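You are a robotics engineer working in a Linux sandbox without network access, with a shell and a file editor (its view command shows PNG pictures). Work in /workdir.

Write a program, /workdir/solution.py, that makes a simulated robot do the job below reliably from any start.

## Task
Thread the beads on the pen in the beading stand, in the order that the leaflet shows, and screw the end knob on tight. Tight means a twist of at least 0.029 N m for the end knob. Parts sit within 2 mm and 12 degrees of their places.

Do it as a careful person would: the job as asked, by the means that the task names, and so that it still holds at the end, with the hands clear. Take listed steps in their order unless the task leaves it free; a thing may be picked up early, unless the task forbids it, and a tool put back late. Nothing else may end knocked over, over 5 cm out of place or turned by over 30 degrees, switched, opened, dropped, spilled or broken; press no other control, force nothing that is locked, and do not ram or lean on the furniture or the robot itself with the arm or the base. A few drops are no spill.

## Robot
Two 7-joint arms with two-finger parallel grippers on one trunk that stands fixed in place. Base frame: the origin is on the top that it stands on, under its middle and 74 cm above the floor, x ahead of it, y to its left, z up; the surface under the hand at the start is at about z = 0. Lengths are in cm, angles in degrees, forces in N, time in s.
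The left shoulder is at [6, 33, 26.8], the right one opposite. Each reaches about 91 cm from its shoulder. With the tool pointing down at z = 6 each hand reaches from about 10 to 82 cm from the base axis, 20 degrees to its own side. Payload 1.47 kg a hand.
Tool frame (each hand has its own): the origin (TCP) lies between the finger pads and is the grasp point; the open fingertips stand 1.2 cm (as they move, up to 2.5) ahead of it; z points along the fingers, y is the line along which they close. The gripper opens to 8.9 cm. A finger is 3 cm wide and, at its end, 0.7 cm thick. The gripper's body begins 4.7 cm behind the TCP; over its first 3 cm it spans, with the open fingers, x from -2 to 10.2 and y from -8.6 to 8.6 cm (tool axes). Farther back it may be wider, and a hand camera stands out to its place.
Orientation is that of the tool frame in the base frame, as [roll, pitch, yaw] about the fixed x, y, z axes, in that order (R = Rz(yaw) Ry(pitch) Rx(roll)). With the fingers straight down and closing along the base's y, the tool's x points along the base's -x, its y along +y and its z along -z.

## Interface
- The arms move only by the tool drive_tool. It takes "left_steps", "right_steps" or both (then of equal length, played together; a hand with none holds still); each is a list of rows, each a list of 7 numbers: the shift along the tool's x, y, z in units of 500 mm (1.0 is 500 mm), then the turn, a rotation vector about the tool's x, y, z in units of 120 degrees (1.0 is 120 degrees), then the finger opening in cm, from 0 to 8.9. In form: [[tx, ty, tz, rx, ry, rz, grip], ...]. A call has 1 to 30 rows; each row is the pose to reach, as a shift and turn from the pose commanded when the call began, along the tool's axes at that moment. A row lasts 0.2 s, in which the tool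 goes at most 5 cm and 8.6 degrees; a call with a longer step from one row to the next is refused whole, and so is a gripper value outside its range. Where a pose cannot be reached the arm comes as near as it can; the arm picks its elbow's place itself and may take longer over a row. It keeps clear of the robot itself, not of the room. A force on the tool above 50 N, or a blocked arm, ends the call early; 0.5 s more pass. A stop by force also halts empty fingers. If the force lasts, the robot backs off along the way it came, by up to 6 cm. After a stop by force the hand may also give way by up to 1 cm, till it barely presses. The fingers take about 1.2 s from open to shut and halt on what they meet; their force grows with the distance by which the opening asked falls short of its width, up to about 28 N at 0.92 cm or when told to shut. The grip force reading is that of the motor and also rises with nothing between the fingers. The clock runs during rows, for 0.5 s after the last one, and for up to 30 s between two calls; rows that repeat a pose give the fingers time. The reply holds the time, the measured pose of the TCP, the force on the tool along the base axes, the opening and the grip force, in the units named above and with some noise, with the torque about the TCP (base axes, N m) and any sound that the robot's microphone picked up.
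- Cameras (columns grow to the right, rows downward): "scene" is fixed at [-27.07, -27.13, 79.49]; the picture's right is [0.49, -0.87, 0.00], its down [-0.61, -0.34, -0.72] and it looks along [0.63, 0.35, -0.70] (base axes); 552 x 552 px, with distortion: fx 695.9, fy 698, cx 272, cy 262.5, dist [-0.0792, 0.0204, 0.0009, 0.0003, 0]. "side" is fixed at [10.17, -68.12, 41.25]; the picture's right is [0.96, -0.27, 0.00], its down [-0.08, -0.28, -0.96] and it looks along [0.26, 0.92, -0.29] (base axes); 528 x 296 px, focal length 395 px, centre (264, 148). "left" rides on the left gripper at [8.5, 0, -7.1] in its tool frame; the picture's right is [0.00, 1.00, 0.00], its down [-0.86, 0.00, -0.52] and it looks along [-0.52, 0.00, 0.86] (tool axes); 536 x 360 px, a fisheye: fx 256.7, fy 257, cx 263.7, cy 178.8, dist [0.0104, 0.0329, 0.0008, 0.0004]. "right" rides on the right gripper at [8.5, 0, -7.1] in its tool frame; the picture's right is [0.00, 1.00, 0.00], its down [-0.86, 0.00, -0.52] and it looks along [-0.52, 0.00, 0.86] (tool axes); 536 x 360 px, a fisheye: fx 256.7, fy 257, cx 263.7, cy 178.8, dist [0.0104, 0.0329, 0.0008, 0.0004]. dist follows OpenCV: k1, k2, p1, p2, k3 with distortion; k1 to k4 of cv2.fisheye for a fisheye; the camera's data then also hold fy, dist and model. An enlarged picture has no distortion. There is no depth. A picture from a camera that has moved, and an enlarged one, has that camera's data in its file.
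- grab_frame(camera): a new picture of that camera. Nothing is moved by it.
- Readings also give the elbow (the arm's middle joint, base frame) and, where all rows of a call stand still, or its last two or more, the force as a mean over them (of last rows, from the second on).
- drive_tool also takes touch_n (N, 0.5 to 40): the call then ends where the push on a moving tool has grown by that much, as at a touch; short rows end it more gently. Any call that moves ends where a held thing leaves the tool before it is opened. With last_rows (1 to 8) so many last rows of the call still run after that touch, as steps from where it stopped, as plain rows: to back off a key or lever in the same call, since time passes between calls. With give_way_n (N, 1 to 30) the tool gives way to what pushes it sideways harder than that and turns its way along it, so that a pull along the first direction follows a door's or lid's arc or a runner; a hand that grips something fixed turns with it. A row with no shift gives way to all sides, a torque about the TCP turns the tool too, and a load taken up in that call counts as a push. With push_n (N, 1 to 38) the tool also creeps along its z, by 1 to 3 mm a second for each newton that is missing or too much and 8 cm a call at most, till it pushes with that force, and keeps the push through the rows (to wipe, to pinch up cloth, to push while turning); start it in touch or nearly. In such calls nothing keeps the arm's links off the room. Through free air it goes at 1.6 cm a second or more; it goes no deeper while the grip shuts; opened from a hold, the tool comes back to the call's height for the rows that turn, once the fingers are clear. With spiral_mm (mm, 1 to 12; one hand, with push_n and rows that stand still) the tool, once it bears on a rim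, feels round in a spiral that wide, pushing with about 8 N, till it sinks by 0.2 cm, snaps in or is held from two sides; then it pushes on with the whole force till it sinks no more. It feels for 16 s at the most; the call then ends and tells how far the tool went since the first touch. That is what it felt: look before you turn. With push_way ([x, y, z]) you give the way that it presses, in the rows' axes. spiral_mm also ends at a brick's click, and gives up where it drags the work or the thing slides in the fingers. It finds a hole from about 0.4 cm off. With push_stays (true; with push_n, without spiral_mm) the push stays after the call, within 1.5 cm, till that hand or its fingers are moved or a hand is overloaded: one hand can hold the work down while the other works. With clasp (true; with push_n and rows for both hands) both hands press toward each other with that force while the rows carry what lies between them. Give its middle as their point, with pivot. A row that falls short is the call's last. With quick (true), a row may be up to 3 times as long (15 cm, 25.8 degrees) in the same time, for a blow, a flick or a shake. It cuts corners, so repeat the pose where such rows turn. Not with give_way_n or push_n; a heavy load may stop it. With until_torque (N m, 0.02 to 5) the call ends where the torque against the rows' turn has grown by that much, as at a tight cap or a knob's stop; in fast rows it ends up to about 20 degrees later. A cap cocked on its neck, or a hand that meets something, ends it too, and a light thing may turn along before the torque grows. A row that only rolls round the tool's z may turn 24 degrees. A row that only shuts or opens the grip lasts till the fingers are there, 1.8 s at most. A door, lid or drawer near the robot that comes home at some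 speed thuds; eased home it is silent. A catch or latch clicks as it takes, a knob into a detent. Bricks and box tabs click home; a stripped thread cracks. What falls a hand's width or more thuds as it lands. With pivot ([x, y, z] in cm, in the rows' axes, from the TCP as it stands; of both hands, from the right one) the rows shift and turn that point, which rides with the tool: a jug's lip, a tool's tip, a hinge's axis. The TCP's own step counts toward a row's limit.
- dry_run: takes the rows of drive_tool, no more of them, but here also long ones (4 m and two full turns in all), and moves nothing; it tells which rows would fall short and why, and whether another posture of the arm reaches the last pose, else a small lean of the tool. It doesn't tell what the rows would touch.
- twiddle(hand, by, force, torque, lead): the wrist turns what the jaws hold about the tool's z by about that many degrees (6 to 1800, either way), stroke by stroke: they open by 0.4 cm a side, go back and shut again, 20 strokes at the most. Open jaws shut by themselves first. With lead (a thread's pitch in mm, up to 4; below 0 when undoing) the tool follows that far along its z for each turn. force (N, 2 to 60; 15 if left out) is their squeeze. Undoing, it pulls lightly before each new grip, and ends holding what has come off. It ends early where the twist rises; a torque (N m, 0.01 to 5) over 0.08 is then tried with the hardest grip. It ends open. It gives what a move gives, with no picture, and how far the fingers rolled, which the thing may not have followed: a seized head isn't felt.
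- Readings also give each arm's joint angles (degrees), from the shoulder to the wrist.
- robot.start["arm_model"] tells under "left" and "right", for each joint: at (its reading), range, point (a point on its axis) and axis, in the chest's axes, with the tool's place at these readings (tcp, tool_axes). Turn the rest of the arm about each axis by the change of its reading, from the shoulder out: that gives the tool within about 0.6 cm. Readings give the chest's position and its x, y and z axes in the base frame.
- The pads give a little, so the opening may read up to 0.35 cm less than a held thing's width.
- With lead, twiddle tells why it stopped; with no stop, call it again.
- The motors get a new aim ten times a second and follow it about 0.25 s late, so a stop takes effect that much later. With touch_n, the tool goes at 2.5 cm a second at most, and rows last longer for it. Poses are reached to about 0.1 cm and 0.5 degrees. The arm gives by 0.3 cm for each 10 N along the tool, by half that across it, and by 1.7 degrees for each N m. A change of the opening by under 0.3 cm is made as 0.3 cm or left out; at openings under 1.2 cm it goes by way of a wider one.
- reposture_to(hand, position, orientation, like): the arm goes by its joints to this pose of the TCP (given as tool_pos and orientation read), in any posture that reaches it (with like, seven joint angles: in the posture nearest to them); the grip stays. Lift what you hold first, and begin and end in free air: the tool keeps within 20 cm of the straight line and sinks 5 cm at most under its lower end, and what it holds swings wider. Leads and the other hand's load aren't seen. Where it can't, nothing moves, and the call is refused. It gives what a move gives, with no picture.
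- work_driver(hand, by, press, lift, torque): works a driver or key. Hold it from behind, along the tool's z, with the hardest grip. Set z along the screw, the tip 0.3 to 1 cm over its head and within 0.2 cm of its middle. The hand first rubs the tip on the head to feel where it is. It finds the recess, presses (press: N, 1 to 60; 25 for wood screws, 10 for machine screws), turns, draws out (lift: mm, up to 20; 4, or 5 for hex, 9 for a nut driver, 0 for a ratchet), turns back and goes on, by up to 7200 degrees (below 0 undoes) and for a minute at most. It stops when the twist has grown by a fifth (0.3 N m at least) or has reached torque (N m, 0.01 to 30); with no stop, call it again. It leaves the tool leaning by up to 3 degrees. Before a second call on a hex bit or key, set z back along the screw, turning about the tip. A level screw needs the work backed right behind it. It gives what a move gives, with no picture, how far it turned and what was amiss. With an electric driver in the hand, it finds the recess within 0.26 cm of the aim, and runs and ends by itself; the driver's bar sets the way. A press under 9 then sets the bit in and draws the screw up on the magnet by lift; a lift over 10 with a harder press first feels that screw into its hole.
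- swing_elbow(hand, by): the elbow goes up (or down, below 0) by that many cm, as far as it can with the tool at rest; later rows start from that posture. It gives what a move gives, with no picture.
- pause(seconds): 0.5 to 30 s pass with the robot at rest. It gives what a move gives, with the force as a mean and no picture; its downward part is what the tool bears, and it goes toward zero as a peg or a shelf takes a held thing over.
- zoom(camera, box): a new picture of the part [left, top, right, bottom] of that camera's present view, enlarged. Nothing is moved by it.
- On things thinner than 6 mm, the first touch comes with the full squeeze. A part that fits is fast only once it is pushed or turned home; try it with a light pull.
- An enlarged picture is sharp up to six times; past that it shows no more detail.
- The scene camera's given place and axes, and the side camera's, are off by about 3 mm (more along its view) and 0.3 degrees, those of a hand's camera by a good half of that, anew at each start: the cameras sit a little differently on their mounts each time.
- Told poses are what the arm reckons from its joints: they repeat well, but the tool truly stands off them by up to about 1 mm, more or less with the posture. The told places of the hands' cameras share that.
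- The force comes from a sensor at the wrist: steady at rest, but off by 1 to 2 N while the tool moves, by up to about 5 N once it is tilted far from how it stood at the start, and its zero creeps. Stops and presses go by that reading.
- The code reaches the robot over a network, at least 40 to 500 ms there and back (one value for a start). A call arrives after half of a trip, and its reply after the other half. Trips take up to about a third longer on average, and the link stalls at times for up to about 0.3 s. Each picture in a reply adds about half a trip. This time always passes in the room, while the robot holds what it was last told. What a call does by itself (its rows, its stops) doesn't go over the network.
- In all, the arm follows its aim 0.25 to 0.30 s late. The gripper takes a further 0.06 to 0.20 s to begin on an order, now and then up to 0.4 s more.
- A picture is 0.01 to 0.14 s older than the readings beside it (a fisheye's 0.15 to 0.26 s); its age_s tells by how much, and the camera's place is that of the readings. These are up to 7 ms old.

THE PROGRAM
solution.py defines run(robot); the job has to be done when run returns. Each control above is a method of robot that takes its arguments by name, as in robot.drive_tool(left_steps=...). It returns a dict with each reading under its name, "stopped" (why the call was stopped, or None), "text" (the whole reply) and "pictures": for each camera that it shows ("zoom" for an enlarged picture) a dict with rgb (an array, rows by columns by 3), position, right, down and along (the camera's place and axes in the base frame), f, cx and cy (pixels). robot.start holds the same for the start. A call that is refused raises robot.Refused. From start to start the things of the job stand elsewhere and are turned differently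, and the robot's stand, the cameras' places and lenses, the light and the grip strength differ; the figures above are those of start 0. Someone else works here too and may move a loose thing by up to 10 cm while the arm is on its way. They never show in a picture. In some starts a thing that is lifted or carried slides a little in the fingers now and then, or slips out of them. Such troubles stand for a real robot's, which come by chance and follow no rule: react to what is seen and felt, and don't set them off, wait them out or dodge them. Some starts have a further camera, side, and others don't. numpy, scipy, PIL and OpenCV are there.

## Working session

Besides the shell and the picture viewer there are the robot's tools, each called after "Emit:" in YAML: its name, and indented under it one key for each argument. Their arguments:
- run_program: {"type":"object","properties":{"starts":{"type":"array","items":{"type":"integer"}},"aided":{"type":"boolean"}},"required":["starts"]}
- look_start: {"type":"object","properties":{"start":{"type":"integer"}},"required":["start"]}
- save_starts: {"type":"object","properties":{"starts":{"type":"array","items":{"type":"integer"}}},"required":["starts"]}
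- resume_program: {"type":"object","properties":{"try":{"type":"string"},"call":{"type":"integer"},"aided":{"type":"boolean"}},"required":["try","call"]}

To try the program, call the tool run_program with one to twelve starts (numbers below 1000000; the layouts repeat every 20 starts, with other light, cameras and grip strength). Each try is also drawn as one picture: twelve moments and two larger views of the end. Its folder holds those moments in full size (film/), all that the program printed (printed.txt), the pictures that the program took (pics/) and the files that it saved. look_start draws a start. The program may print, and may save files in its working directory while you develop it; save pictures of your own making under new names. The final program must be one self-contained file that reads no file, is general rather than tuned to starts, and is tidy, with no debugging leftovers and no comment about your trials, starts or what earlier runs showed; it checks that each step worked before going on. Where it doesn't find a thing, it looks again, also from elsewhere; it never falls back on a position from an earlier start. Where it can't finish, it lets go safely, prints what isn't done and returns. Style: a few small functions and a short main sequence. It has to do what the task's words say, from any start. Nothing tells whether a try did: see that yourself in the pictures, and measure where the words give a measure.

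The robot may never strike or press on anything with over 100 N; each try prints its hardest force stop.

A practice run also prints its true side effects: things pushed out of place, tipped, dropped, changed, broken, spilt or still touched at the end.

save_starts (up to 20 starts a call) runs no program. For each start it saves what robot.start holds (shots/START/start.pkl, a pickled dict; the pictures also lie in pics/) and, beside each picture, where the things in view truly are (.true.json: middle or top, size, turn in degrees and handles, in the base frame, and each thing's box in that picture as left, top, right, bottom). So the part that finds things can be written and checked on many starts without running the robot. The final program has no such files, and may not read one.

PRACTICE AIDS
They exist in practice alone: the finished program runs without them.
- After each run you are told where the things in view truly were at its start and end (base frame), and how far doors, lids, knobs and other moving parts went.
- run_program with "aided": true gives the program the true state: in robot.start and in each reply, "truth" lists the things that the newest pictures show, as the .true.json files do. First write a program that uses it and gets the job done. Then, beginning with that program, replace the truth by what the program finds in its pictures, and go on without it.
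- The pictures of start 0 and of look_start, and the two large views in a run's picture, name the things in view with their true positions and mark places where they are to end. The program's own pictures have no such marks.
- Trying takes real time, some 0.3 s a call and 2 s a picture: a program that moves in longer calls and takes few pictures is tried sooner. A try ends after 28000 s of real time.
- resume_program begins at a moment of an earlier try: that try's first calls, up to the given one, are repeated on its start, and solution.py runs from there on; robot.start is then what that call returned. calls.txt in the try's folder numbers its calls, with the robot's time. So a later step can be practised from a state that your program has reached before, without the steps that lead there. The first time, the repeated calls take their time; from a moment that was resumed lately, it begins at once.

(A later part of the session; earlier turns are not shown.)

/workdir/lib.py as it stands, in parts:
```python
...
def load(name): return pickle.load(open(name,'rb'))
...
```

```bash
cd /workdir; sed -n 420,900p sol.py
```

```text
def go_over(arm, pose):
    """Goes over a pose, provided that the hand can go straight down to it and up again."""
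    low = max(pose[2], arm.lowest(pose[:3]))
    return (arm.reaches(*[[*level(pose, z), *pose[3:]] for z in (TRAVEL, low, low + 2, low + 5, TRAVEL)])
            and arm.move(level(pose, TRAVEL), *pose[3:]))


def hover(arm, place, scene, pitch=0, shun=None, least=-1):
    """Goes over a place at the yaw that leaves the hand the most room there."""
    outward, most = bearing(place - arm.shoulder), 105 if abs(pitch) < 30 else 180
    poses = [np.r_[place, outward + turn, pitch] for turn in range(-most, most + 1, 15)
             if shun is None or abs(outward + turn - shun) > 70]
    poses.sort(key=lambda pose: abs(pose[3] - outward) / 100 - clearance(pose, scene))
    return any(clearance(pose, scene) > least and go_over(arm, pose) for pose in poses)


def look_twice(arm, point, place, spread):
    """Two enlarged pictures of a point, taken with the TCP to either side of a place, where it ends."""
    pictures = []
    for side in (-spread, spread):
        arm.move(place + side * heading(arm.yaw + 90))
        pictures.append(arm.zoom(point, 45))
    arm.move(place)
    return pictures


def find_tip(arm, top, scene, shun=None):
    """Goes over the pen and finds the tip of its rod, which stands out of a stack that ends at top."""
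    length = min(ROD_TIP - top - 0.25, 1.2)
    rod = Shape(0.24, length, ((0.117, -length), (0.117, -0.1), (0.04, 0)))
    for attempt, spread in enumerate((4, 2.5, 6, 4)):
        guess = level(scene[STAND].place, ROD_TIP)
        if hover(arm, level(guess, DEEPEST), scene, shun=shun):
            pictures = look_twice(arm, guess - Z, level(guess, TRAVEL) - attempt * heading(arm.yaw), spread)
            _, tip = fit_shape(pictures, rod, guess, (1, 1, 0.7))
            if all(fit_shape([picture], rod, tip, (0.06, 0.06, 0))[0] > 0.38 for picture in pictures):
                return level(tip, ROD_TIP)
        survey(arm, scene, attempt)
    raise Unfinished("the pen's rod was not found")


def calibrate(arm, scene):
    """Learns how far the hand's camera sits beside its told place, by sighting the rod's tip at two yaws."""
    for _ in range(3):
        first, first_turn = find_tip(arm, COLLAR_TOP, scene), arm.turn.as_matrix()
        second, second_turn = find_tip(arm, COLLAR_TOP, scene, arm.yaw), arm.turn.as_matrix()
        error = np.linalg.solve((first_turn - second_turn)[:2, :2], (first - second)[:2])
        if norm(error) < 0.8:
            arm.camera_error[:2] += error
            return
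    raise Unfinished("the pen does not stand still")


def likeness(picture, part, peg, reach):
    """How much the thing on a peg looks like the part, by shape and colour, and its place."""
    score, centre = fit_shape([picture], part.shape, level(peg, PEG_TOP + part.shape.height / 2), (reach, reach, 0))
    return score - 2 * max(colour_error(picture, centre, part, centre), 0.13), centre


def likely_places(arm, part, scene):
    """The places on the board that look most like the part."""
    _, yaw, place = scene[BOARD]
    picture = arm.zoom(place, 90)
    scene[BOARD] = match_outline(picture, BOARD._replace(yaws=np.arange(yaw - 3, yaw + 3.1, 0.5)), place, 17, 8)
    fits = sorted((likeness(picture, part, peg, 0.25) for peg in peg_places(scene[BOARD])), key=lambda fit: -fit[0])
    return [centre for _, centre in fits[:3]]


def inspect(arm, part, guess):
    """The exact place of the part, or None if something else lies there.

    As the part's height is known, this also tells how far the hand's camera sits under its told place.
    """
    pictures = look_twice(arm, guess, level(guess, DEEPEST), 4)
    likeliest = max({*BEADS, KNOB, SPARE},
                    key=lambda other: sum(likeness(picture, other, guess, 0.6)[0] for picture in pictures))
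    score, centre = fit_shape(pictures, part.shape, guess, (0.7, 0.7, 0.7))
    if likeliest != part or score < 0.25:
        return None
    arm.camera_error[2] += guess[2] - centre[2]
    return level(centre, guess[2])


def stray_places(arm, part, scene):
    """The small spots around the board and the stand that look most like the part."""
    middle = level(scene[BOARD].place + scene[STAND].place, 1.2 + part.shape.height) / 2
    picture = arm.zoom(middle, 130)
    image, points = flatten(picture, middle, 32, 8)
    contrast = norm(np.log(image + 8) - np.log(cv2.medianBlur(np.uint8(image), 31) + 8.0), axis=2)
    blobs = cv2.GaussianBlur(contrast, (0, 0), 3) - cv2.GaussianBlur(contrast, (0, 0), 8)
    spots = points[(blobs == cv2.dilate(blobs, np.ones((9, 9)))) & (blobs > 0.06)]
    ranks = []
    for spot in spots[(leaflet_gap(spots, scene) > 2) & (spots[:, 0] > 6)]:
        score, centre = fit_shape([picture], part.shape, spot, (0.3, 0.3, 0))
        ranks.append((score - 2 * max(colour_error(picture, centre, part, scene[BOARD].place), 0.13), centre))
    return [centre for _, centre in sorted(ranks, key=lambda rank: -rank[0])[:4]]


def ground(place, scene):
    """The height of what is under a place: the board, the stand's foot or the table."""
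    return max(top * (beyond(outline, scene[outline].yaw, *(place - scene[outline].place)[:2]) < 0.25)
               for outline, top in ((BOARD, BOARD_TOP), (STAND, STAND_TOP)))


def fit_lie(pictures, shape, guess, floor, reach):
    """The score, the middle, and the tilt and bearing of the axis of the shape's best fit as it rests on a floor."""
    fits = []
    for tilt, towards in [(0, 0), *product((70, 90) if shape is BALL else (90,), range(0, 360, 10))]:
        middle = level(guess, floor + (shape.width if tilt else shape.height) / 2)
        turned = shape._replace(turn=Rotation.from_euler("yz", [tilt, towards], degrees=True))
        score, centre = fit_shape(pictures, turned, middle, (reach, reach, 0.2))
        fits.append((score - tilt / 3000, level(centre, middle[2]), tilt, towards))
    return max(fits, key=lambda fit: fit[0])


def inspect_stray(arm, part, guess, scene):
    """The exact middle of a fallen part and the tilt and bearing of its axis, or None if it is not there."""
    pictures = look_twice(arm, guess, level(guess, ROD_TIP + 3.5), 6)
    _, rough = fit_shape(pictures, part.shape, guess, (1, 1, 1))
    score, centre, tilt, towards = fit_lie(pictures, part.shape, rough, ground(rough, scene), 0.4)
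    if score > 0.25 and (part is KNOB or min(hue_error(picture, centre, part) for picture in pictures) < 20):
        return centre, tilt, towards
    return None


# ---------------------------------------------------------------- the job

def peg_grasps(arm, part, scene):
    """Goes over each peg that bears such a part; yields its middle, its tilt and the TCP's place for a grasp."""
    height = PEG_TOP + FINGERTIPS - (0.2 if part is KNOB else 0.7)
    for guess in likely_places(arm, part, scene):
        if hover(arm, level(guess, height), scene) and (centre := inspect(arm, part, guess)) is not None:
            arm.move(level(centre, DEEPEST))
            yield centre, 0, level(centre, height)
        arm.rise()


def finger_room(pose, part, scene):
    """The least room, up to 0.5 cm, between the open fingertips at this pose and the board or the stand."""
    side = part.shape.width / 2 + 0.8
    tips = pose[:3] + pointing(*pose[3:]).apply(list(product(np.linspace(-1.5, 1.5, 7), (-side, side), [FINGERTIPS])))
    gaps = [norm((tips - place)[:, :2], axis=1) - radius
            for place, radius in [(scene[STAND].place, 1.8), *product(peg_places(scene[BOARD]), [0.6])]]
    gaps += [beyond(outline, scene[outline].yaw, *(tips - scene[outline].place).T[:2])
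             for outline in (BOARD, STAND) if tips[:, 2].min() < 0.7]
    return min(np.min(gaps) - 0.4, 0.5)


def stray_poses(arm, part, centre, tilt, towards):
    """Poses for a grasp of a fallen part, each with the tilt of the part's axis toward the hand's yaw."""
    outward = bearing(centre - arm.shoulder)
    foot = centre[2] - (part.shape.width if tilt else part.shape.height) / 2
    if tilt:
        ways = [(outward + wrap(towards + turn - outward), sign * tilt, 0.7 * sign) for turn, sign in ((0, 1), (180, -1))]
    else:
        ways = product(outward + np.arange(-150, 151, 15), [0], (0, 0.9, -0.9))
    for (yaw, lean, shift), pitch in product(ways, (0, 12)):
        place = level(centre, foot + FINGERTIPS + 0.1 + pitch / 50) + (shift + pitch / 28) * heading(yaw)
        yield np.r_[place, yaw, pitch], lean, abs(shift) / 3 + pitch / 30 + abs(yaw - outward) / 500


def stray_grasps(arm, part, scene):
    """Like peg_grasps, for a part that has fallen on the table, the board or the stand's foot."""
    for guess in stray_places(arm, part, scene):
        if hover(arm, level(guess, 5), scene, least=-9) and (found := inspect_stray(arm, part, guess, scene)):
            arm.rise()
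            ways = sorted(stray_poses(arm, part, *found), key=lambda way: way[2] - 2 * finger_room(way[0], part, scene))
            for pose, tilt, _ in [way for way in ways if clearance(way[0], scene) > 0][:8]:
                if go_over(arm, pose):
                    yield found[0], tilt, pose[:3]
                    arm.rise()
        arm.rise()


def pick(arm, part, scene):
    """Finds the part, picks it up and returns how it lies in the hand."""
    for attempt, (grasps, play) in product(range(len(VIEWS)), ((peg_grasps, 1.4), (stray_grasps, 0.9))):
        arm.set_grip(part.shape.width + play)
        survey(arm, scene, attempt)
        for centre, tilt, place in grasps(arm, part, scene):
            if arm.move(place + 3 * Z, touch_n=8) and arm.move(place, step=0.5, touch_n=3):
                arm.set_grip(0)
                if arm.holds(part.shape):
                    arm.last_grasp, hold = arm.pose, Hold(arm.turn.inv().apply(centre - arm.place), arm.pitch - tilt)
                    arm.move(arm.place + 2 * Z, step=0.5)
                    arm.rise()
                    return hold
                arm.set_grip(part.shape.width + play)
    raise Unfinished(f"the {part.name} could not be picked up")


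def let_go(arm):
    """Sets a part that is still held back where it was taken, and lifts the open hand clear."""
    if arm.grip == 0 and arm.read("opening") > 0.5:
        arm.move(level(arm.place, TRAVEL))
        arm.move(level(arm.last_grasp, TRAVEL), *arm.last_grasp[3:])
        arm.move(arm.last_grasp[:3], touch_n=3)
    arm.set_grip(min(arm.read("opening") + 1, 8.9))
    arm.move(level(arm.place, TRAVEL))


def seen_in_hand(arm, part, hold):
    """The middle of the held part in the tool's frame; it may have slid since it was grasped."""
    shape = part.shape._replace(turn=arm.turn * pointing(0, hold.pitch).inv())
    expected = arm.place + arm.turn.apply(hold.centre)
    picture = arm.zoom(expected, 40)
    _, centre = fit_shape([picture], shape, expected, (0.7, 0.7, 0))
    slide = (centre - expected) @ heading(arm.yaw)
    if abs(slide) < 0.25:
        centre -= 0.75 * slide * heading(arm.yaw)
    else:
        _, centre = fit_shape([picture], shape, expected, (0.7, 0.7, 0.7))
    return arm.turn.inv().apply(centre - arm.place)


def pen_follows(arm, tip):
    """Lifts the hand a little and sets it down again; tells whether the threaded beads came along."""
    beads, start = tip - 2.5 * Z, arm.place
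    before = arm.zoom(beads, 45)
    arm.move(start + 0.8 * Z, step=0.3)
    after, lift = arm.zoom(beads, 45), arm.place - start
    arm.move(start, step=0.3, touch_n=2)
    first, stayed, followed = (flatten(picture, centre, 1, 12, heading(arm.yaw + 90), Z)[0]
                               for picture, centre in ((before, beads), (after, beads), (after, beads + lift)))
    return norm(followed - first) < norm(stayed - first)


def lower_on_rod(arm, part, centre, tip, top):
    """Lowers the part, whose middle is given in the tool's frame, on the rod's tip; tells whether it went on."""
    contact = tip + part.shape.height / 2 * Z - arm.turn.apply(centre)
    floor = contact[2] if arm.pitch else max(top + FINGERTIPS + 0.1, DEEPEST, arm.lowest(tip))
    arm.move(contact + 0.7 * Z, touch_n=4)
    arm.move(level(contact, min(floor, contact[2] - 0.8)), step=0.3, touch_n=2)
    return arm.holds(part.shape) and (pen_follows(arm, tip) if part is KNOB else arm.place[2] < contact[2] - 0.5)


def set_on_rod(arm, part, hold, top, scene):
    """Sets the held part on the rod, over the stack that ends at top, and leaves the open hand upright.

    Returns the rod's tip, or None if the part did not go on.
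    """
    for nudge in NUDGES:
        tip = find_tip(arm, top, scene)
        if not arm.holds(part.shape):
            break
        centre = seen_in_hand(arm, part, hold)
        if hold.pitch and not hover(arm, tip, scene, hold.pitch):
            break
        went_on = lower_on_rod(arm, part, centre, tip + pointing(arm.yaw, 0).apply([*nudge, 0]), top)
        if went_on:
            arm.set_grip(part.shape.width + 1.2)
        arm.rise()
        if went_on:
            hover(arm, level(tip, DEEPEST), scene)
            return tip
    let_go(arm)
    return None


def seen_on_rod(arm, bead, middle):
    """Whether the bead lies on the rod with its middle there, as seen from above or from either side."""
    for side in (0, 3, -3):
        arm.move(level(middle, ROD_TIP + 4) + side * heading(arm.yaw + 90))
        picture = arm.zoom(middle, 45)
        score, centre = fit_shape([picture], bead.shape, middle, (0.4, 0.4, 0.15))
        if score - hue_error(picture, centre, bead) / 300 > 0.38:
            return True
    return False


def thread(arm, bead, top, scene):
    """Threads a bead on the stack whose top is at that height."""
    for _ in range(3):
        tip = set_on_rod(arm, bead, pick(arm, bead, scene), top, scene)
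        if tip is not None and seen_on_rod(arm, bead, level(tip, top + bead.shape.height / 2)):
            return
    raise Unfinished(f"the {bead.name} is not on the rod")


def free_yaws(arm, place, scene):
    """The highest and the lowest yaw to which the hand can turn at this place."""
    ends = []
    for step in (15, -15):
        yaw = arm.yaw
        while (abs(yaw - arm.yaw) < 90 and clearance(np.r_[place, yaw + step, 0], scene) > 0
               and arm.reaches([*place, yaw + step + np.sign(step) * 8, 0])):
            yaw += step
        ends.append(yaw)
    return ends


def screw_down(arm, tip, scene):
    """Turns the knob on the rod, stroke by stroke, till the twist is high in two steps running.

    Returns False if the knob is not there.
    """
    place = level(tip, ROD_TIP + 2.2)
    arm.move(place)
    high, low = free_yaws(arm, place, scene)
    arm.move(place, high)
    twists = [0]
    for _ in range(int(3200 / max(high - low, 15))):
        idle = np.mean([arm.roll(arm.yaw - high), arm.roll(0)])
        arm.set_grip(0)
        gripped = arm.holds(KNOB.shape)
        while gripped and arm.yaw > low + 1 and min(twists[-2:]) < TIGHT:
            twists.append(arm.roll(min(arm.yaw - low, 30 if twists[-1] < TIGHT / 2 else 15)) - idle)
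        arm.set_grip(2.4)
        if not gripped or min(twists[-2:]) >= TIGHT:
            return gripped
    raise Unfinished("the end knob does not get tight")


def fasten(arm, top, scene):
    """Screws the end knob on tight over the stack whose top is at that height."""
    for _ in range(3):
        tip = set_on_rod(arm, KNOB, pick(arm, KNOB, scene), top, scene)
        if tip is not None and screw_down(arm, tip, scene):
            return
    raise Unfinished("the end knob is not on the rod")


def run(robot):
    arm, right = Arm(robot, "left"), Arm(robot, "right")
    scene, undone = {}, BEADS + [KNOB]
    try:
        right.park()
        arm.rise(42)
        undone = read_leaflet(arm, scene) + [KNOB]
        arm = choose_arm(arm, right, scene)
        arm.set_grip(3.2)
        calibrate(arm, scene)
        top = COLLAR_TOP
        while undone[0] is not KNOB:
            thread(arm, undone[0], top, scene)
            top += undone.pop(0).shape.height
        fasten(arm, top, scene)
        print("The beads are threaded and the end knob is tight.")
    except (Unfinished, robot.Refused) as reason:
        print(f"Stopped: {reason}. Not done: {', '.join(part.name for part in undone)}.")
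    let_go(arm)
    arm.move(level(arm.place, 32))
```

```bash
cd /workdir; cat shim_stray.py; cat dev.py; cat cfg.json; for s in 218 201; do echo == $s; cut -c1-220 runs/029_start$s/log.txt | tail -n 70; done
```

```text
import sys; sys.path.insert(0,'/workdir')
import importlib, dev, numpy as np, json
importlib.reload(dev)
CFG=json.load(open('/workdir/cfg.json'))
def main(S,robot,log,st):
    globals().update({k:v for k,v in S.items() if not k.startswith('__') and k!='run'})
    rng=np.random.default_rng(int(abs(robot.start['left_tool_pos'][0])*100)+CFG['seed'])
    def drop(arm,part,scene):
        way=level(scene[STAND].place,24)-arm.place; a=arm.place+way*rng.uniform(0,0.55)+rng.normal(0,1.5,3)*[1,1,0]
        pitch=-rng.uniform(*CFG['pitch']); arm.move(a,pitch=pitch)
        poses=arm.line(arm.pose,arm.pose+np.r_[3*way/norm(way),0,0],0.75,6); arm.grip=part.shape.width+1.2
        arm.drive(arm.rows(poses)); arm.move(arm.place,pitch=0); robot.pause(seconds=2); log('DROP',part.name,a,round(pitch))
    real=S['stray_places']
    def cheat(arm,part,scene):
        P=real(arm,part,scene); key={'end knob':'knob','pink ball':'ball','gold spacer':'spacer'}.get(part.name,'disc')
        T=[q for q in st['truth'] if key in q['name'] and q['centre'][2]<2.42]
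        for q in T: log('TRUE',q,'rank',[i for i,p in enumerate(P) if norm((p-q['centre'])[:2])<1])
        return [level(q['centre'],P[0][2] if P else 1)+[.3,-.2,0] for q in T] if CFG['cheat'] else P
    S['stray_places']=cheat
    arm,right=Arm(robot,'left'),Arm(robot,'right'); scene={}
    right.park(); arm.rise(42); survey(arm,scene); arm=choose_arm(arm,right,scene); arm.set_grip(3.2); calibrate(arm,scene)
    top=COLLAR_TOP
    for k,n in CFG['parts']:
        part=(BEADS+[KNOB])[k]
        try:
            for i in range(n):
                hold=S['pick'](arm,part,scene); drop(arm,part,scene)
                if CFG['cheat']: S['likely_places'],keep=(lambda *a:[]),S.get('_lp',S['likely_places']); S['_lp']=keep
            hold=S['pick'](arm,part,scene); tip=S['set_on_rod'](arm,part,hold,top,scene)
            if part is KNOB: print(part.name,hold.pitch,tip)
            else:
                ok=tip is not None and seen_on_rod(arm,part,level(tip,top+part.shape.height/2)); print(part.name,hold.pitch,ok); top+=ok*part.shape.height
        except Unfinished as e: print('FAIL',e); let_go(arm)
        if '_lp' in S: S['likely_places']=S['_lp']
def run(robot): dev.run(robot,main)
"""Dev harness: runs sol.py with logging and picture saving."""
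import sys,os,pickle,time,traceback,inspect,importlib
sys.path.insert(0,'/workdir')
import numpy as np, cv2
np.set_printoptions(suppress=True,precision=2,linewidth=250)
def instrument(S,robot):
    f=open('log.txt','w'); os.makedirs('z',exist_ok=True); st=dict(n=0,calls=0,truth=None,t0=time.time(),known={})
    def log(*a): print(*a,file=f,flush=True)
    def fmt(x):
        if isinstance(x,S['Part']): return x.name
        if isinstance(x,S['Outline']): return x.name
        if isinstance(x,S['Shape']): return ([k for k,v in S.items() if v is x and k.isupper()]+['ROD'])[0]
        if isinstance(x,(float,np.floating)): return f'{x:.3f}'
        if isinstance(x,np.ndarray): return str(x) if x.size<13 else '..'
        if isinstance(x,dict) or isinstance(x,S['Arm']): return ''
        if isinstance(x,(list,tuple)): return '('+' '.join(fmt(y) for y in x)+')'
        return str(x)
    class Proxy:
        Refused=robot.Refused; start=robot.start
        def __getattr__(s,name):
            def call(**kw):
                try: r=getattr(robot,name)(**kw)
                except robot.Refused as e: log('REFUSED',name,e); raise
                st['calls']+=1
                if r.get('truth'): st['truth']=r['truth']
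                if name=='dry_run':
                    if 'every row' not in r['text']: log('      dry',r['text'][:160].replace('\n',' '))
                    return r
                h=kw.get('hand') or kw.get('camera') or ('left' if 'left_steps' in kw else 'right' if 'right_steps' in kw else st.get('h','left')); st['h']=h
                if name in('drive_tool','reposture_to','pause'):
                    extra=[(k,v) for k,v in r.items() if not k.startswith(('left','right','chest')) and k not in('text','pictures','truth','time','stopped')]
                    log(f"    #{st['calls']} {name[:5]} {h[0]} t{r['time']}",r[h+'_tool_pos'],r[h+'_orientation'],'F',r[h+'_force'],'Tz',r[h+'_wrist_torque'][2],'op',r[h+'_opening'],'j',np.round(r[h+'_joint angles']).astype(int),('STOP '+r['stopped']) if r['stopped'] else '',('SOUND '+str(extra)) if extra else '')
                return r
            return call
    def wrap(name):
        fn=S[name]
        def w(*a,**k):
            if name in BIG: log(f'{name}>',*[fmt(x) for x in a])
            r=fn(*a,**k); 
            if name=='fit_shape' and inspect.stack()[1].function in('likeness','stray_places','fit_lie'): return r
            if name=='likeness': return r
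            log(f'  {name}',*[fmt(x) for x in a],'=',fmt(r)); return r
        S[name]=w
    BIG=('thread','fasten','calibrate','pick','set_on_rod','screw_down','read_leaflet')
    for n in BIG+('fit_shape','match_outline','match_leaflet','hover','find_tip','inspect','likely_places','free_yaws','choose_arm','seen_on_rod','let_go','seen_in_hand','pen_follows','stray_places','inspect_stray','go_over','lower_on_rod','fit_lie'):
        if n in S: wrap(n)
    ic=S['icon_colours']
    def icw(*a,**k):
        r=ic(*a,**k); log('  icons',np.angle(r,deg=True).round(),abs(r)); return r
    S['icon_colours']=icw
    A=S['Arm']
    def saver(name):
        fn=getattr(A,name)
        def w(self,*a,**k):
            c=fn(self,*a,**k); st['n']+=1; fs=[q.function for q in inspect.stack()[1:4] if q.function not in('look_twice','w')]; tag=f"z/{st['n']:03d}_{fs[0].strip('<>')}"
            pickle.dump(dict(c,args=a,p=self.place,R=self.turn.as_matrix(),truth=st['truth'],err=self.camera_error.copy(),op=self.read('opening')),open(tag+'.pkl','wb')); cv2.imwrite(tag+'.jpg',c['rgb'][:,:,::-1],[1,92]); log('    pic',tag,fmt(a)); return c
        setattr(A,name,w)
    saver('frame'); saver('zoom')
    S['print']=lambda *a:(log('PRINT',*a),print(*a))
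    return Proxy(),log,st
def load_sol(path='/workdir/sol.py'):
    S={'__name__':'sol'}; src=open(path).read(); open('sol_used.py','w').write(src); exec(compile(src,path,'exec'),S); return S
def run(robot,main=None):
    S=load_sol(); p,log,st=instrument(S,robot)
    try: (main or (lambda S,p,log,st:S['run'](p)))(S,p,log,st)
    except Exception: log('EXC',traceback.format_exc()); print('EXC',traceback.format_exc()[-400:])
    log('END calls',st['calls'],'pics',st['n'],'real',round(time.time()-st['t0']))
{"seed":0,"pitch":[35,55],"cheat":true,"parts":[[9,2]]}
== 218
    #117 drive l t230.1 [34.73, 13.94, 20.46] [179.7, 0.0, -85.6] F [0.0, -0.4, -0.1] Tz 0.0 op 2.16 j [ 43 -23  -8 143  -4  60 -49]  
    pic z/028_inspect_stray ([28.7 13.5  1.3] 45)
    #119 drive l t232.2 [28.58, 13.45, 20.55] [-179.8, -0.1, -85.7] F [0.3, -0.3, -0.4] Tz 0.0 op 2.16 j [ 46 -34  -4 151  -3  62 -42]  
  fit_shape ( ) CAP [28.7 13.5  1.3] (1 1 1) = (0.246 [28.32 13.51  0.73])
  fit_lie ( ) CAP [28.32 13.51  0.73] 0.000 0.400 = (0.377 [28.31 13.68  0.64] 90 50)
  inspect_stray  end knob [28.7 13.5  1.3]  = ([28.31 13.68  0.64] 90 50)
    #120 drive l t241.1 [28.63, 13.42, 24.07] [179.9, 0.1, -85.7] F [0.0, -0.1, -0.3] Tz 0.0 op 2.16 j [ 46 -35  -4 146  -2  69 -42]  
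    #122 drive l t244.1 [28.73, 14.21, 23.93] [180.0, 0.0, -130.3] F [0.1, -0.3, 0.0] Tz 0.0 op 2.16 j [ 55 -37 -13 147  -8  70 -83]  
  go_over  [  28.76   14.22    2.6  -130.      0.  ] = True
    #123 drive l t252.6 [28.8, 14.28, 5.62] [-180.0, 0.1, -129.7] F [0.2, -0.1, 0.2] Tz 0.01 op 2.16 j [ 55 -13 -17 164  -8  29 -84]  
    #124 drive l t254.8 [28.76, 14.24, 3.53] [-180.0, 0.1, -129.7] F [-0.5, 0.6, 1.1] Tz 0.0 op 2.12 j [ 56  -8 -18 164  -6  24 -86] STOP stopped in row 7 (left hand): the force on the tool changed by as much as was aske
    #125 drive l t257.1 [28.79, 14.26, 23.91] [-180.0, -0.3, -130.3] F [-0.1, -0.2, -0.2] Tz 0.0 op 2.16 j [ 53 -37 -12 147  -7  70 -84]  
      dry left hand would fall short: row 4, 5, 6, 7, 8 (row 4: joint 2, 7 at its end (1 is at the shoulder); short by 0.2 cm and 15.0 degrees; another posture of the arm
  go_over  [28.76 14.22  2.6  50.    0.  ] = False
    #128 drive l t259.5 [28.55, 13.89, 24.07] [180.0, 12.4, -129.9] F [0.3, -0.6, -0.2] Tz 0.01 op 2.16 j [ 52 -34  -2 146 -14  71 -75]  
  go_over  [  28.49   13.89    2.84 -130.     12.  ] = True
    #129 drive l t267.9 [28.34, 13.81, 5.8] [179.9, 12.0, -129.9] F [0.4, -0.9, 0.2] Tz 0.02 op 2.16 j [ 48 -12  -2 162 -23  33 -64]  
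    #130 drive l t270.1 [28.45, 13.86, 3.63] [179.9, 12.1, -130.0] F [-0.9, 0.3, 0.3] Tz 0.0 op 2.12 j [ 46  -7  -2 162 -27  28 -61] STOP stopped in row 6 (left hand): the force on the tool changed by as much as was aske
    #131 drive l t272.4 [28.47, 13.96, 24.05] [-179.7, 11.6, -130.4] F [0.6, -0.4, 0.0] Tz 0.0 op 2.16 j [ 51 -35  -2 146 -13  71 -76]  
    #132 drive l t273.6 [28.49, 13.97, 24.04] [-179.7, 11.7, -130.4] F [0.5, -0.4, -0.1] Tz 0.0 op 2.64 j [ 51 -35  -2 146 -13  71 -76]  
    #133 drive l t276.3 [49.1, 8.38, 44.91] [179.8, -0.1, -129.8] F [0.1, 0.0, -0.4] Tz 0.0 op 2.64 j [  43   10  -16   67    3  103 -102]  
    #134 repos l t280.0 [49.04, 8.37, 44.97] [179.9, 0.1, -0.1] F [0.1, -0.6, -0.6] Tz 0.0 op 2.64 j [ 32  10  -3  68   1 102  29]  
    pic z/029_survey ()
  match_outline  bead board = (0.908 69 [31.   2.   0.4])
  match_outline  beading stand = (0.769 0 [28.   22.33  0.8 ])
  match_leaflet  (0.908 69 [31.   2.   0.4]) = (0.601 -84 [46. 22.  0.])
    #136 drive l t282.5 [49.05, 8.38, 44.97] [179.9, 0.1, -0.2] F [0.1, -0.2, -0.5] Tz 0.0 op 2.16 j [ 32  10  -3  68   1 102  29]  
    #137 drive l t283.8 [48.94, 7.98, 45.02] [179.9, 0.1, 0.3] F [0.2, 0.2, -0.5] Tz 0.0 op 2.16 j [ 33  10  -3  67   1 102  30]  
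    #138 repos l t284.9 [49.06, 8.0, 45.02] [179.9, 0.1, -0.1] F [0.5, 0.0, -0.5] Tz 0.0 op 2.16 j [ 33  10  -3  67   1 103  30]  
    pic z/030_survey ()
  match_outline  bead board = (0.902 69 [31.   2.   0.4])
  match_outline  beading stand = (0.739 0 [28.   22.33  0.8 ])
  match_leaflet  (0.902 69 [31.   2.   0.4]) = (0.647 -84 [46. 22.  0.])
    pic z/031_stray_places ([29.5  12.17  1.3 ] 130)
  stray_places  end knob  = ([30.07 -5.13  1.3 ] [ 9.55 36.98  1.3 ] [36.53 11.11  1.3 ] [34.08  2.94  1.3 ])
TRUE {'name': 'end knob', 'centre': [28.4, 13.7, 0.6], 'size': [1.3, 1.3, 1.4], 'yaw': -46.0, 'tilt': 90, 'foot_top_z': [-0.2, 1.5]} rank []
    #142 drive l t291.9 [28.72, 13.53, 23.96] [-179.9, 0.1, -85.4] F [0.0, -0.3, -0.4] Tz 0.0 op 2.16 j [ 42 -35  -1 146  -1  69 -44]  
  go_over  [ 28.7   13.5    5.   -85.66   0.  ] = True
  hover  [28.7 13.5  5. ]  = True
    #143 drive l t293.4 [22.7, 13.07, 20.47] [-179.9, 0.0, -85.8] F [-0.1, -0.2, -0.3] Tz 0.0 op 2.16 j [ 45 -43   4 157   3  66 -39]  
    pic z/032_inspect_stray ([28.7 13.5  1.3] 45)
    #145 drive l t295.9 [34.69, 13.89, 20.46] [180.0, 0.0, -85.8] F [-0.1, 0.1, -0.4] Tz 0.0 op 2.16 j [ 39 -23  -5 143  -2  60 -50]  
    pic z/033_inspect_stray ([28.7 13.5  1.3] 45)
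    #147 drive l t297.9 [28.68, 13.5, 20.51] [180.0, 0.0, -85.7] F [0.3, 0.2, -0.2] Tz 0.01 op 2.16 j [ 41 -33   0 151   0  62 -45]  
  fit_shape ( ) CAP [28.7 13.5  1.3] (1 1 1) = (0.242 [28.28 13.7   0.68])
  fit_lie ( ) CAP [28.28 13.7   0.68] 0.000 0.400 = (0.378 [28.33 13.7   0.64] 90 50)
  inspect_stray  end knob [28.7 13.5  1.3]  = ([28.33 13.7   0.64] 90 50)
    #148 drive l t307.0 [28.71, 13.51, 24.03] [180.0, 0.0, -85.7] F [0.0, -0.3, -0.4] Tz 0.0 op 2.16 j [ 41 -35   0 146   0  69 -45]  
    #150 drive l t310.1 [28.73, 14.25, 23.97] [-179.9, 0.0, -130.0] F [-0.2, 0.0, -0.4] Tz 0.01 op 2.16 j [ 50 -36  -9 147  -6  69 -85]  
  go_over  [  28.78   14.24    2.6  -130.      0.  ] = True
    #151 drive l t318.5 [28.71, 14.21, 5.66] [-179.9, 0.0, -129.9] F [0.1, 0.0, -0.2] Tz 0.01 op 2.16 j [ 50 -13 -12 164  -6  29 -86]  
    #152 drive l t320.8 [28.73, 14.2, 3.5] [-179.9, 0.0, -129.9] F [-0.6, 0.2, 1.2] Tz 0.01 op 2.12 j [ 51  -8 -12 164  -4  23 -87] STOP stopped in row 7 (left hand): the force on the tool changed by as much as was asked
    #153 drive l t323.1 [28.85, 14.19, 23.99] [179.7, 0.0, -129.9] F [-0.1, -0.5, -0.1] Tz 0.0 op 2.16 j [ 49 -36  -8 146  -5  70 -86]  
    #155 drive l t330.1 [28.85, 14.28, 24.02] [-179.8, 0.1, 43.8] F [0.2, -0.2, 0.0] Tz 0.0 op 2.16 j [ 10 -39  24 146  16  72  68]  
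    #156 drive l t331.6 [28.76, 14.19, 23.96] [179.9, -0.2, 50.2] F [0.2, -0.3, 0.0] Tz 0.01 op 2.16 j [  9 -40  26 146  17  72  74]  
  go_over  [28.78 14.24  2.6  50.    0.  ] = True
    #157 drive l t340.0 [28.75, 14.18, 5.64] [179.7, 0.2, 50.1] F [0.2, -0.2, -0.1] Tz 0.01 op 2.16 j [  6 -16  37 164  20  30  76]  
    #158 drive l t342.3 [28.82, 14.17, 3.52] [-179.6, 0.1, 50.1] F [-0.3, -0.4, 0.7] Tz 0.0 op 2.16 j [  3 -10  40 164  15  25  79] STOP stopped in row 7 (left hand): the force on the tool changed by as much as was asked
    #159 drive l t344.6 [28.66, 14.28, 24.01] [179.8, 0.0, 49.7] F [0.1, -0.3, -0.1] Tz 0.0 op 2.16 j [  9 -40  25 146  17  72  73]  
    #161 drive l t351.6 [28.51, 13.88, 23.99] [180.0, 11.2, -118.6] F [0.2, -0.5, -0.1] Tz 0.0 op 2.16 j [ 43 -33   4 144  -9  72 -69]  
    #162 drive l t353.1 [28.49, 13.86, 23.98] [-180.0, 12.1, -129.7] F [0.1, -0.4, 0.0] Tz 0.0 op 2.16 j [ 46 -34   3 146 -11  70 -78]  
  go_over  [  28.5    13.91    2.84 -130.     12.  ] = True
    #163 drive l t361.5 [28.53, 13.98, 5.87] [179.9, 12.1, -130.1] F [-0.1, -0.3, 0.1] Tz 0.0 op 2.16 j [ 41 -12   5 162 -21  33 -67]  
    #164 drive l t363.7 [28.51, 13.96, 3.65] [179.8, 12.1, -130.1] F [-0.6, 0.4, 1.2] Tz 0.01 op 2.12 j [ 39  -7   6 163 -25  28 -63] STOP stopped in row 7 (left hand): the force on the tool changed by as much as was ask
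    #165 drive l t366.2 [28.49, 13.99, 24.05] [-179.8, 11.8, -130.1] F [-0.1, -0.3, -0.2] Tz 0.0 op 2.16 j [ 45 -35   4 146 -10  70 -79]  
PRINT FAIL the end knob could not be picked up
    #166 drive l t367.5 [28.49, 14.02, 24.02] [-179.8, 11.8, -130.0] F [-0.1, -0.5, 0.0] Tz 0.0 op 3.16 j [ 45 -35   4 147 -10  70 -79]  
    #167 drive l t368.8 [28.49, 14.02, 24.02] [-179.8, 11.8, -130.0] F [-0.2, -0.5, -0.1] Tz 0.0 op 3.16 j [ 45 -35   4 147 -10  70 -79]  
  let_go  = None
END calls 167 pics 33 real 488
== 201
    #119 drive r t236.6 [23.7, 15.38, 20.48] [179.8, -0.1, 78.4] F [0.2, 0.1, -0.6] Tz 0.0 op 2.16 j [ 65  10   6 109  -1  61  -8]  
    pic z/029_inspect_stray ([29.6 14.2  1.3] 45)
    #121 drive r t238.5 [29.61, 14.21, 20.46] [179.9, -0.1, 78.4] F [-0.1, -0.3, -0.2] Tz -0.01 op 2.16 j [ 60  12   3 106  -1  62 -14]  
  fit_shape ( ) CAP [29.6 14.2  1.3] (1 1 1) = (0.333 [29.18 14.51  1.  ])
  fit_lie ( ) CAP [29.18 14.51  1.  ] 0.000 0.400 = (0.415 [29.24 14.39  0.64] 90 310)
  inspect_stray  end knob [29.6 14.2  1.3]  = ([29.24 14.39  0.64] 90 310)
    #122 drive r t247.4 [29.56, 14.24, 24.02] [179.9, -0.1, 78.4] F [-0.3, -0.1, -0.3] Tz -0.01 op 2.16 j [ 60  11   4 102  -1  67 -14]  
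    #123 drive r t248.7 [29.56, 14.24, 23.99] [179.9, -0.1, 78.4] F [-0.3, -0.1, -0.4] Tz -0.01 op 2.64 j [ 60  11   4 102  -1  67 -14]  
    #124 drive r t250.7 [21.07, 15.36, 42.06] [-179.6, 0.1, 78.4] F [0.2, -0.1, -0.1] Tz 0.0 op 2.64 j [65 10  9 73 -1 97 -5]  
    #125 repos r t252.8 [20.99, 15.3, 42.0] [-179.9, 0.2, 24.8] F [-0.1, -0.1, -0.2] Tz -0.01 op 2.64 j [67  9  7 74 -1 97 49]  
    pic z/030_survey ()
  match_outline  bead board = (0.705 75 [14.   1.   0.4])
  match_outline  beading stand = (0.887 0 [18.   22.67  0.8 ])
  match_leaflet  (0.705 75 [14.   1.   0.4]) = (0.846 -69 [34.  8.  0.])
    #127 drive r t255.2 [21.0, 15.3, 41.99] [-180.0, 0.2, 24.9] F [0.1, -0.1, -0.1] Tz 0.0 op 2.16 j [67  9  7 74 -1 97 48]  
    #128 drive r t256.6 [20.99, 14.99, 41.96] [-179.9, 0.2, 24.9] F [-0.2, 0.3, -0.4] Tz 0.0 op 2.16 j [67  9  7 75 -1 97 48]  
    #129 repos r t257.7 [20.99, 14.99, 41.96] [-180.0, 0.2, 24.9] F [-0.1, 0.3, -0.3] Tz 0.0 op 2.16 j [67  9  7 75 -1 97 48]  
    pic z/031_survey ()
  match_outline  bead board = (0.701 75 [14.   1.   0.4])
  match_outline  beading stand = (0.894 0 [18.   22.67  0.8 ])
  match_leaflet  (0.701 75 [14.   1.   0.4]) = (0.829 -69 [34.  8.  0.])
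    pic z/032_stray_places ([16.   11.83  1.3 ] 130)
  stray_places  end knob  = ([29.34 14.37  1.3 ] [14.25 -6.3   1.3 ] [11.76  0.38  1.3 ] [16.24  2.11  1.3 ])
TRUE {'name': 'end knob', 'centre': [29.3, 14.4, 0.6], 'size': [1.3, 1.3, 1.4], 'yaw': -140.0, 'tilt': 90, 'foot_top_z': [-0.2, 1.5]} rank [0]
    #133 drive r t266.1 [29.66, 14.2, 24.03] [180.0, 0.1, 168.5] F [0.0, 0.2, -0.1] Tz 0.0 op 2.16 j [  58   11    6  102   -1   68 -104]  
  go_over  [ 29.6   14.2    5.   168.43   0.  ] = True
  hover  [29.6 14.2  5. ]  = True
    #134 drive r t267.6 [30.82, 20.19, 20.47] [-179.9, 0.2, 168.5] F [0.0, -0.1, 0.1] Tz 0.0 op 2.16 j [  59   24    7   90   -3   67 -101]  
    pic z/033_inspect_stray ([29.6 14.2  1.3] 45)
    #136 drive r t269.9 [28.39, 8.25, 20.54] [179.7, -0.2, 168.5] F [0.0, -0.2, -0.1] Tz 0.0 op 2.16 j [  54    1    7  120    0   59 -107]  
    pic z/034_inspect_stray ([29.6 14.2  1.3] 45)
    #138 drive r t272.0 [29.55, 14.25, 20.41] [-179.9, 0.2, 168.4] F [-0.7, -0.3, -0.7] Tz 0.01 op 2.16 j [  56   12    9  106   -2   62 -103]  
  fit_shape ( ) CAP [29.6 14.2  1.3] (1 1 1) = (0.408 [29.3  14.35  0.52])
  fit_lie ( ) CAP [29.3  14.35  0.52] 0.000 0.400 = (0.458 [29.29 14.37  0.64] 90 310)
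  inspect_stray  end knob [29.6 14.2  1.3]  = ([29.29 14.37  0.64] 90 310)
    #139 drive r t283.1 [29.62, 14.22, 24.07] [180.0, -0.2, 168.4] F [-0.1, 0.0, 0.0] Tz -0.01 op 2.16 j [  55   11    9  102   -2   68 -104]  
    #140 drive r t284.4 [29.62, 14.22, 24.04] [180.0, -0.2, 168.4] F [-0.3, 0.1, 0.1] Tz -0.01 op 2.64 j [  55   11    9  102   -2   68 -104]  
    #141 drive r t286.7 [31.98, 6.94, 45.08] [180.0, -0.2, 168.4] F [-0.4, 0.2, -0.1] Tz -0.01 op 2.64 j [  50    5    8   73    0  101 -111]  
    #142 repos r t291.0 [32.0, 6.97, 44.97] [-180.0, 0.2, 0.0] F [-0.6, 0.0, 0.0] Tz 0.0 op 2.64 j [ 53   6   4  73   0 101  57]  
    pic z/035_survey ()
  match_outline  bead board = (0.908 75 [14.    1.33  0.4 ])
  match_outline  beading stand = (0.915 0 [18.   22.67  0.8 ])
  match_leaflet  (0.908 75 [14.    1.33  0.4 ]) = (0.785 -69 [33.    8.33  0.  ])
    #144 drive r t293.3 [32.0, 6.97, 44.96] [-180.0, 0.2, 0.0] F [-0.7, 0.1, 0.1] Tz -0.01 op 2.16 j [ 53   6   4  73   0 101  57]  
    #145 drive r t294.6 [31.96, 7.36, 45.09] [179.8, -0.2, 0.0] F [-0.3, -0.4, -0.3] Tz 0.0 op 2.16 j [ 53   6   5  72  -1 102  58]  
    #146 repos r t295.7 [31.96, 7.35, 44.93] [179.8, -0.2, 0.0] F [-0.5, -0.3, -0.3] Tz 0.0 op 2.16 j [ 53   6   5  73  -1 101  58]  
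    pic z/036_survey ()
  match_outline  bead board = (0.901 75 [14.    1.33  0.4 ])
  match_outline  beading stand = (0.909 0 [18.   22.67  0.8 ])
  match_leaflet  (0.901 75 [14.    1.33  0.4 ]) = (0.772 -69 [34.    7.33  0.  ])
    pic z/037_stray_places ([16.  12.   1.3] 130)
  stray_places  end knob  = ([13.91 -5.93  1.3 ] [29.26 14.4   1.3 ] [15.83 24.    1.3 ] [ 8.38 37.9   1.3 ])
TRUE {'name': 'end knob', 'centre': [29.3, 14.4, 0.6], 'size': [1.3, 1.3, 1.4], 'yaw': -140.0, 'tilt': 90, 'foot_top_z': [-0.2, 1.5]} rank [1]
    #150 drive r t304.9 [29.58, 14.26, 24.08] [-180.0, -0.4, 168.6] F [-0.7, 0.1, -0.2] Tz 0.0 op 2.16 j [  54   11   10  102   -2   68 -104]  
  go_over  [ 29.6   14.2    5.   168.43   0.  ] = True
  hover  [29.6 14.2  5. ]  = True
    #151 drive r t306.4 [30.81, 20.11, 20.51] [-180.0, 0.1, 168.5] F [-0.1, -0.1, -0.3] Tz -0.01 op 2.16 j [  56   24   11   90   -5   67 -100]  
    pic z/038_inspect_stray ([29.6 14.2  1.3] 45)
    #153 drive r t308.7 [28.32, 8.26, 20.5] [179.9, 0.2, 168.4] F [-0.5, 0.0, -0.4] Tz -0.01 op 2.16 j [  50    1   11  120    0   59 -106]  
    pic z/039_inspect_stray ([29.6 14.2  1.3] 45)
    #155 drive r t310.7 [29.68, 14.27, 20.44] [-179.9, 0.1, 168.5] F [0.0, -0.2, -0.3] Tz -0.01 op 2.16 j [  52   13   12  106   -3   62 -103]  
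  fit_shape ( ) CAP [29.6 14.2  1.3] (1 1 1) = (0.384 [29.24 14.49  0.91])
  fit_lie ( ) CAP [29.24 14.49  0.91] 0.000 0.400 = (0.439 [29.36 14.36  0.64] 90 310)
  inspect_stray  end knob [29.6 14.2  1.3]  = ([29.36 14.36  0.64] 90 310)
    #156 drive r t320.8 [29.68, 14.26, 24.1] [179.9, -0.3, 168.0] F [-0.3, -0.2, -0.2] Tz 0.0 op 2.16 j [  51   11   13  102   -2   68 -103]  
PRINT FAIL the end knob could not be picked up
    #157 drive r t322.0 [29.67, 14.26, 24.07] [179.9, -0.4, 168.0] F [-0.3, -0.3, -0.2] Tz -0.01 op 3.17 j [  52   11   13  102   -2   68 -103]  
    #158 drive r t323.3 [29.66, 14.25, 23.93] [180.0, 0.1, 168.5] F [-0.4, -0.7, -0.2] Tz -0.01 op 3.17 j [  52   11   13  102   -3   67 -103]  
  let_go  = None
END calls 158 pics 39 real 402
```

```bash
cd /workdir; grep -l "left the tool\|leaves the tool\|has left" runs/*/log.txt; for d in runs/027_start205 runs/026_start126; do echo == $d; n=$(grep -n "left the tool" $d/log.txt | head -1 | cut -d: -f1); sed -n "$((n-8)),$((n+2))p" $d/log.txt | cut -c1-260; done; ls runs | awk -F_ '{print $1}' | uniq -c | tr '\n' ' '
```

```text
runs/026_start126/log.txt
runs/027_start205/log.txt
== runs/027_start205
    #342 drive r t481.5 [27.7, 14.44, 6.96] [179.9, 0.1, 155.3] F [0.0, -0.5, -0.1] Tz 0.01 op 2.64 j [ 50  23  16 116 -10  42 -83]  
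    #343 drive r t483.4 [27.72, 14.39, 4.84] [179.7, -0.3, 154.8] F [0.0, -0.5, -0.3] Tz 0.01 op 2.64 j [ 50  25  16 117 -10  39 -82]  
    #344 drive r t484.9 [27.72, 14.4, 4.84] [179.7, -0.3, 154.8] F [0.1, -0.6, -0.1] Tz 0.02 op 1.28 j [ 50  25  16 117 -10  39 -82]  
    #345 drive r t486.7 [27.75, 14.38, 6.91] [-180.0, 0.1, 155.3] F [0.4, -0.4, -0.4] Tz 0.01 op 1.28 j [ 50  23  16 116 -10  42 -83]  
  grasp  end knob [27.73 14.4   2.9 ] = [-0.02 -0.01  1.94]
    #346 drive r t488.6 [27.71, 14.38, 23.96] [-180.0, 0.1, 155.3] F [0.2, -0.4, -0.2] Tz 0.01 op 1.28 j [ 47  10  20 104  -4  67 -87]  
  pick  end knob  = [-0.02 -0.01  1.94]
set_on_rod>  end knob [-0.02 -0.01  1.94] 16.130 
    #348 drive r t491.1 [24.86, 18.69, 23.96] [-179.7, 0.2, 106.9] F [0.1, -0.5, -0.1] Tz 0.01 op 0.0 j [ 58  16  14  96  -4  70 -34] STOP stopped in row 9 (right hand): the held thing left the tool; the commanded pose is now the measured one SOUND [('heard', 
    #350 drive r t496.1 [18.36, 27.68, 23.97] [179.9, 0.1, -11.4] F [0.3, -0.4, -0.1] Tz 0.02 op 0.0 j [77 30  2 74 -1 76 90]  
  hover  [18.33 27.67 13.2 ]  None = True
== runs/026_start126
  fit_shape () ROD [27.82 22.59 17.  ] (0.100 0.100 0) = (0.516 [27.86 22.55 17.  ])
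  fit_shape () ROD [27.82 22.59 17.  ] (0.100 0.100 0) = (0.211 [27.76 22.59 17.  ])
    #311 drive l t569.0 [42.27, 8.16, 41.04] [-179.9, 0.2, -25.5] F [0.2, -0.4, -0.1] Tz 0.01 op 1.32 j [13 -6 20 93  2 93  7]  
    #312 repos l t570.7 [42.33, 8.34, 41.01] [-179.9, -0.2, -0.3] F [0.1, -0.4, 0.1] Tz 0.01 op 1.32 j [12 -6 21 93  2 92 32]  
    pic z/078_survey ()
  match_outline  bead board = (0.927 99 [30.33  0.33  0.4 ])
  match_outline  beading stand = (0.897 0 [27.67 22.67  0.8 ])
  match_leaflet  (0.927 99 [30.33  0.33  0.4 ]) = (0.828 -87 [46.33 20.33  0.  ])
    #315 drive l t574.8 [28.09, 22.04, 24.62] [179.7, -0.2, -24.1] F [0.2, -0.5, 0.2] Tz 0.02 op 0.0 j [ 17 -48   7 152   6  76  -4] STOP stopped in row 7 (left hand): the held thing left the tool; the commanded pose is now the measured one SOUND [('heard', 't
    #317 drive l t577.0 [27.66, 22.68, 23.95] [179.8, 0.0, -40.5] F [0.5, -0.4, 0.3] Tz 0.02 op 0.0 j [ 21 -49   4 154   3  75 -18]  
  hover  [27.67 22.67 13.2 ]  None = True
      1 002       1 003       1 004       1 005       1 006       1 007       1 008       6 009       2 010       1 011       1 012       3 013       1 014       1 015       6 016       1 017       1 018       1 019       4 020       2 021       2 022       2 023       1 024       6 025       6 026       6 027       4 028       6 029 
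```

```bash
cd /workdir; for s in 214 216; do echo == $s; grep -v "#\|pic \|match_" runs/029_start$s/log.txt | cut -c1-200 | tail -n 22; done; python3 -c "
import json,glob
for s in (0,7):
    f=sorted(glob.glob(f'shots/{s}/**/*scene*.true.json',recursive=True))[0]
    t=json.load(open(f)); t=t if isinstance(t,list) else t.get('things',t)
    print([ (q['name'],q.get('centre',q.get('top'))) for q in t if not any(k in q['name'] for k in ('bead ','disc','spacer','barrel','ball'))])
"
```

```text
== 214
  go_over  [  39.8     8.5     5.   -140.94    0.  ] = True
  hover  [39.8  8.5  5. ]  = True
  fit_shape ( ) CAP [39.8  8.5  1.3] (1 1 1) = (0.429 [39.4   8.85  0.8 ])
  fit_lie ( ) CAP [39.4   8.85  0.8 ] 0.000 0.400 = (0.464 [39.35  8.75  0.64] 90 260)
  inspect_stray  end knob [39.8  8.5  1.3]  = ([39.35  8.75  0.64] 90 260)
  stray_places  end knob  = ([ 26.76 -21.03   1.3 ] [21.06  7.84  1.3 ] [32.82 -4.83  1.3 ] [  8.17 -27.58   1.3 ])
TRUE {'name': 'end knob', 'centre': [39.5, 8.7, 0.6], 'size': [1.3, 1.3, 1.4], 'yaw': 173.0, 'tilt': 90, 'foot_top_z': [-0.2, 1.5]} rank []
  go_over  [  39.8     8.5     5.   -140.94    0.  ] = True
  hover  [39.8  8.5  5. ]  = True
  fit_shape ( ) CAP [39.8  8.5  1.3] (1 1 1) = (0.443 [39.39  8.82  0.8 ])
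  fit_lie ( ) CAP [39.39  8.82  0.8 ] 0.000 0.400 = (0.483 [39.35  8.72  0.64] 90 260)
  inspect_stray  end knob [39.8  8.5  1.3]  = ([39.35  8.72  0.64] 90 260)
  stray_places  end knob  = ([ 26.53 -20.54   1.3 ] [33.07 -4.45  1.3 ] [ 30.63 -12.51   1.3 ] [20.08  8.93  1.3 ])
TRUE {'name': 'end knob', 'centre': [39.5, 8.7, 0.6], 'size': [1.3, 1.3, 1.4], 'yaw': 173.0, 'tilt': 90, 'foot_top_z': [-0.2, 1.5]} rank []
  go_over  [  39.8     8.5     5.   -140.94    0.  ] = True
  hover  [39.8  8.5  5. ]  = True
  fit_shape ( ) CAP [39.8  8.5  1.3] (1 1 1) = (0.444 [39.34  8.79  0.97])
  fit_lie ( ) CAP [39.34  8.79  0.97] 0.000 0.400 = (0.524 [39.32  8.7   0.64] 90 260)
  inspect_stray  end knob [39.8  8.5  1.3]  = ([39.32  8.7   0.64] 90 260)
PRINT FAIL the end knob could not be picked up
  let_go  = None
END calls 165 pics 45 real 383
== 216
  go_over  [ 17.2    4.5    5.   -98.55   0.  ] = True
  hover  [17.2  4.5  5. ]  = True
  fit_shape ( ) CAP [17.2  4.5  1.3] (1 1 1) = (0.394 [16.77  4.87  1.72])
  fit_lie ( ) CAP [16.77  4.87  1.72] 1.400 0.400 = (0.575 [16.74  4.75  2.04] 90 80)
  inspect_stray  end knob [17.2  4.5  1.3]  = ([16.74  4.75  2.04] 90 80)
  stray_places  end knob  = ([ 24.54 -19.13   1.3 ] [16.03  7.81  1.3 ] [24.25 -1.55  1.3 ] [16.47  4.71  1.3 ])
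TRUE {'name': 'end knob', 'centre': [16.9, 4.7, 2.0], 'size': [1.3, 1.3, 1.4], 'yaw': -4.0, 'tilt': 90, 'foot_top_z': [1.2, 2.9]} rank [3]
  go_over  [ 17.2    4.5    5.   -83.55   0.  ] = True
  hover  [17.2  4.5  5. ]  = True
  fit_shape ( ) CAP [17.2  4.5  1.3] (1 1 1) = (0.453 [16.86  4.78  1.85])
  fit_lie ( ) CAP [16.86  4.78  1.85] 1.400 0.400 = (0.581 [16.8   4.7   2.04] 90 90)
  inspect_stray  end knob [17.2  4.5  1.3]  = ([16.8   4.7   2.04] 90 90)
  stray_places  end knob  = ([ 24.18 -18.82   1.3 ] [12.27  9.89  1.3 ] [14.95  8.77  1.3 ] [ 24.93 -10.12   1.3 ])
TRUE {'name': 'end knob', 'centre': [16.9, 4.7, 2.0], 'size': [1.3, 1.3, 1.4], 'yaw': -4.0, 'tilt': 90, 'foot_top_z': [1.2, 2.9]} rank []
  go_over  [ 17.2    4.5    5.   -83.55   0.  ] = True
  hover  [17.2  4.5  5. ]  = True
  fit_shape ( ) CAP [17.2  4.5  1.3] (1 1 1) = (0.454 [16.84  4.74  1.95])
  fit_lie ( ) CAP [16.84  4.74  1.95] 1.400 0.400 = (0.614 [16.78  4.67  2.04] 90 90)
  inspect_stray  end knob [17.2  4.5  1.3]  = ([16.78  4.67  2.04] 90 90)
PRINT FAIL the end knob could not be picked up
  let_go  = None
END calls 115 pics 31 real 272
[('beadable pen', [23.0, 22.5, 9.2]), ('end knob', [21.0, 10.8, 2.9]), ('beading leaflet', [51.8, 26.1, 13.3]), ('folded purple t-shirt', [43.0, -28.0, 3.1]), ('beading stand', [23.0, 22.5, 2.6]), ('folded purple t-shirt', [44.0, -27.5, 1.0])]
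[('beadable pen', [28.0, 22.5, 9.2]), ('end knob', [38.7, 8.4, 2.9]), ('folded purple t-shirt', [48.0, -28.0, 3.1]), ('beading leaflet', [56.6, 17.9, 13.3]), ('folded purple t-shirt', [49.0, -27.6, 1.0])]
```

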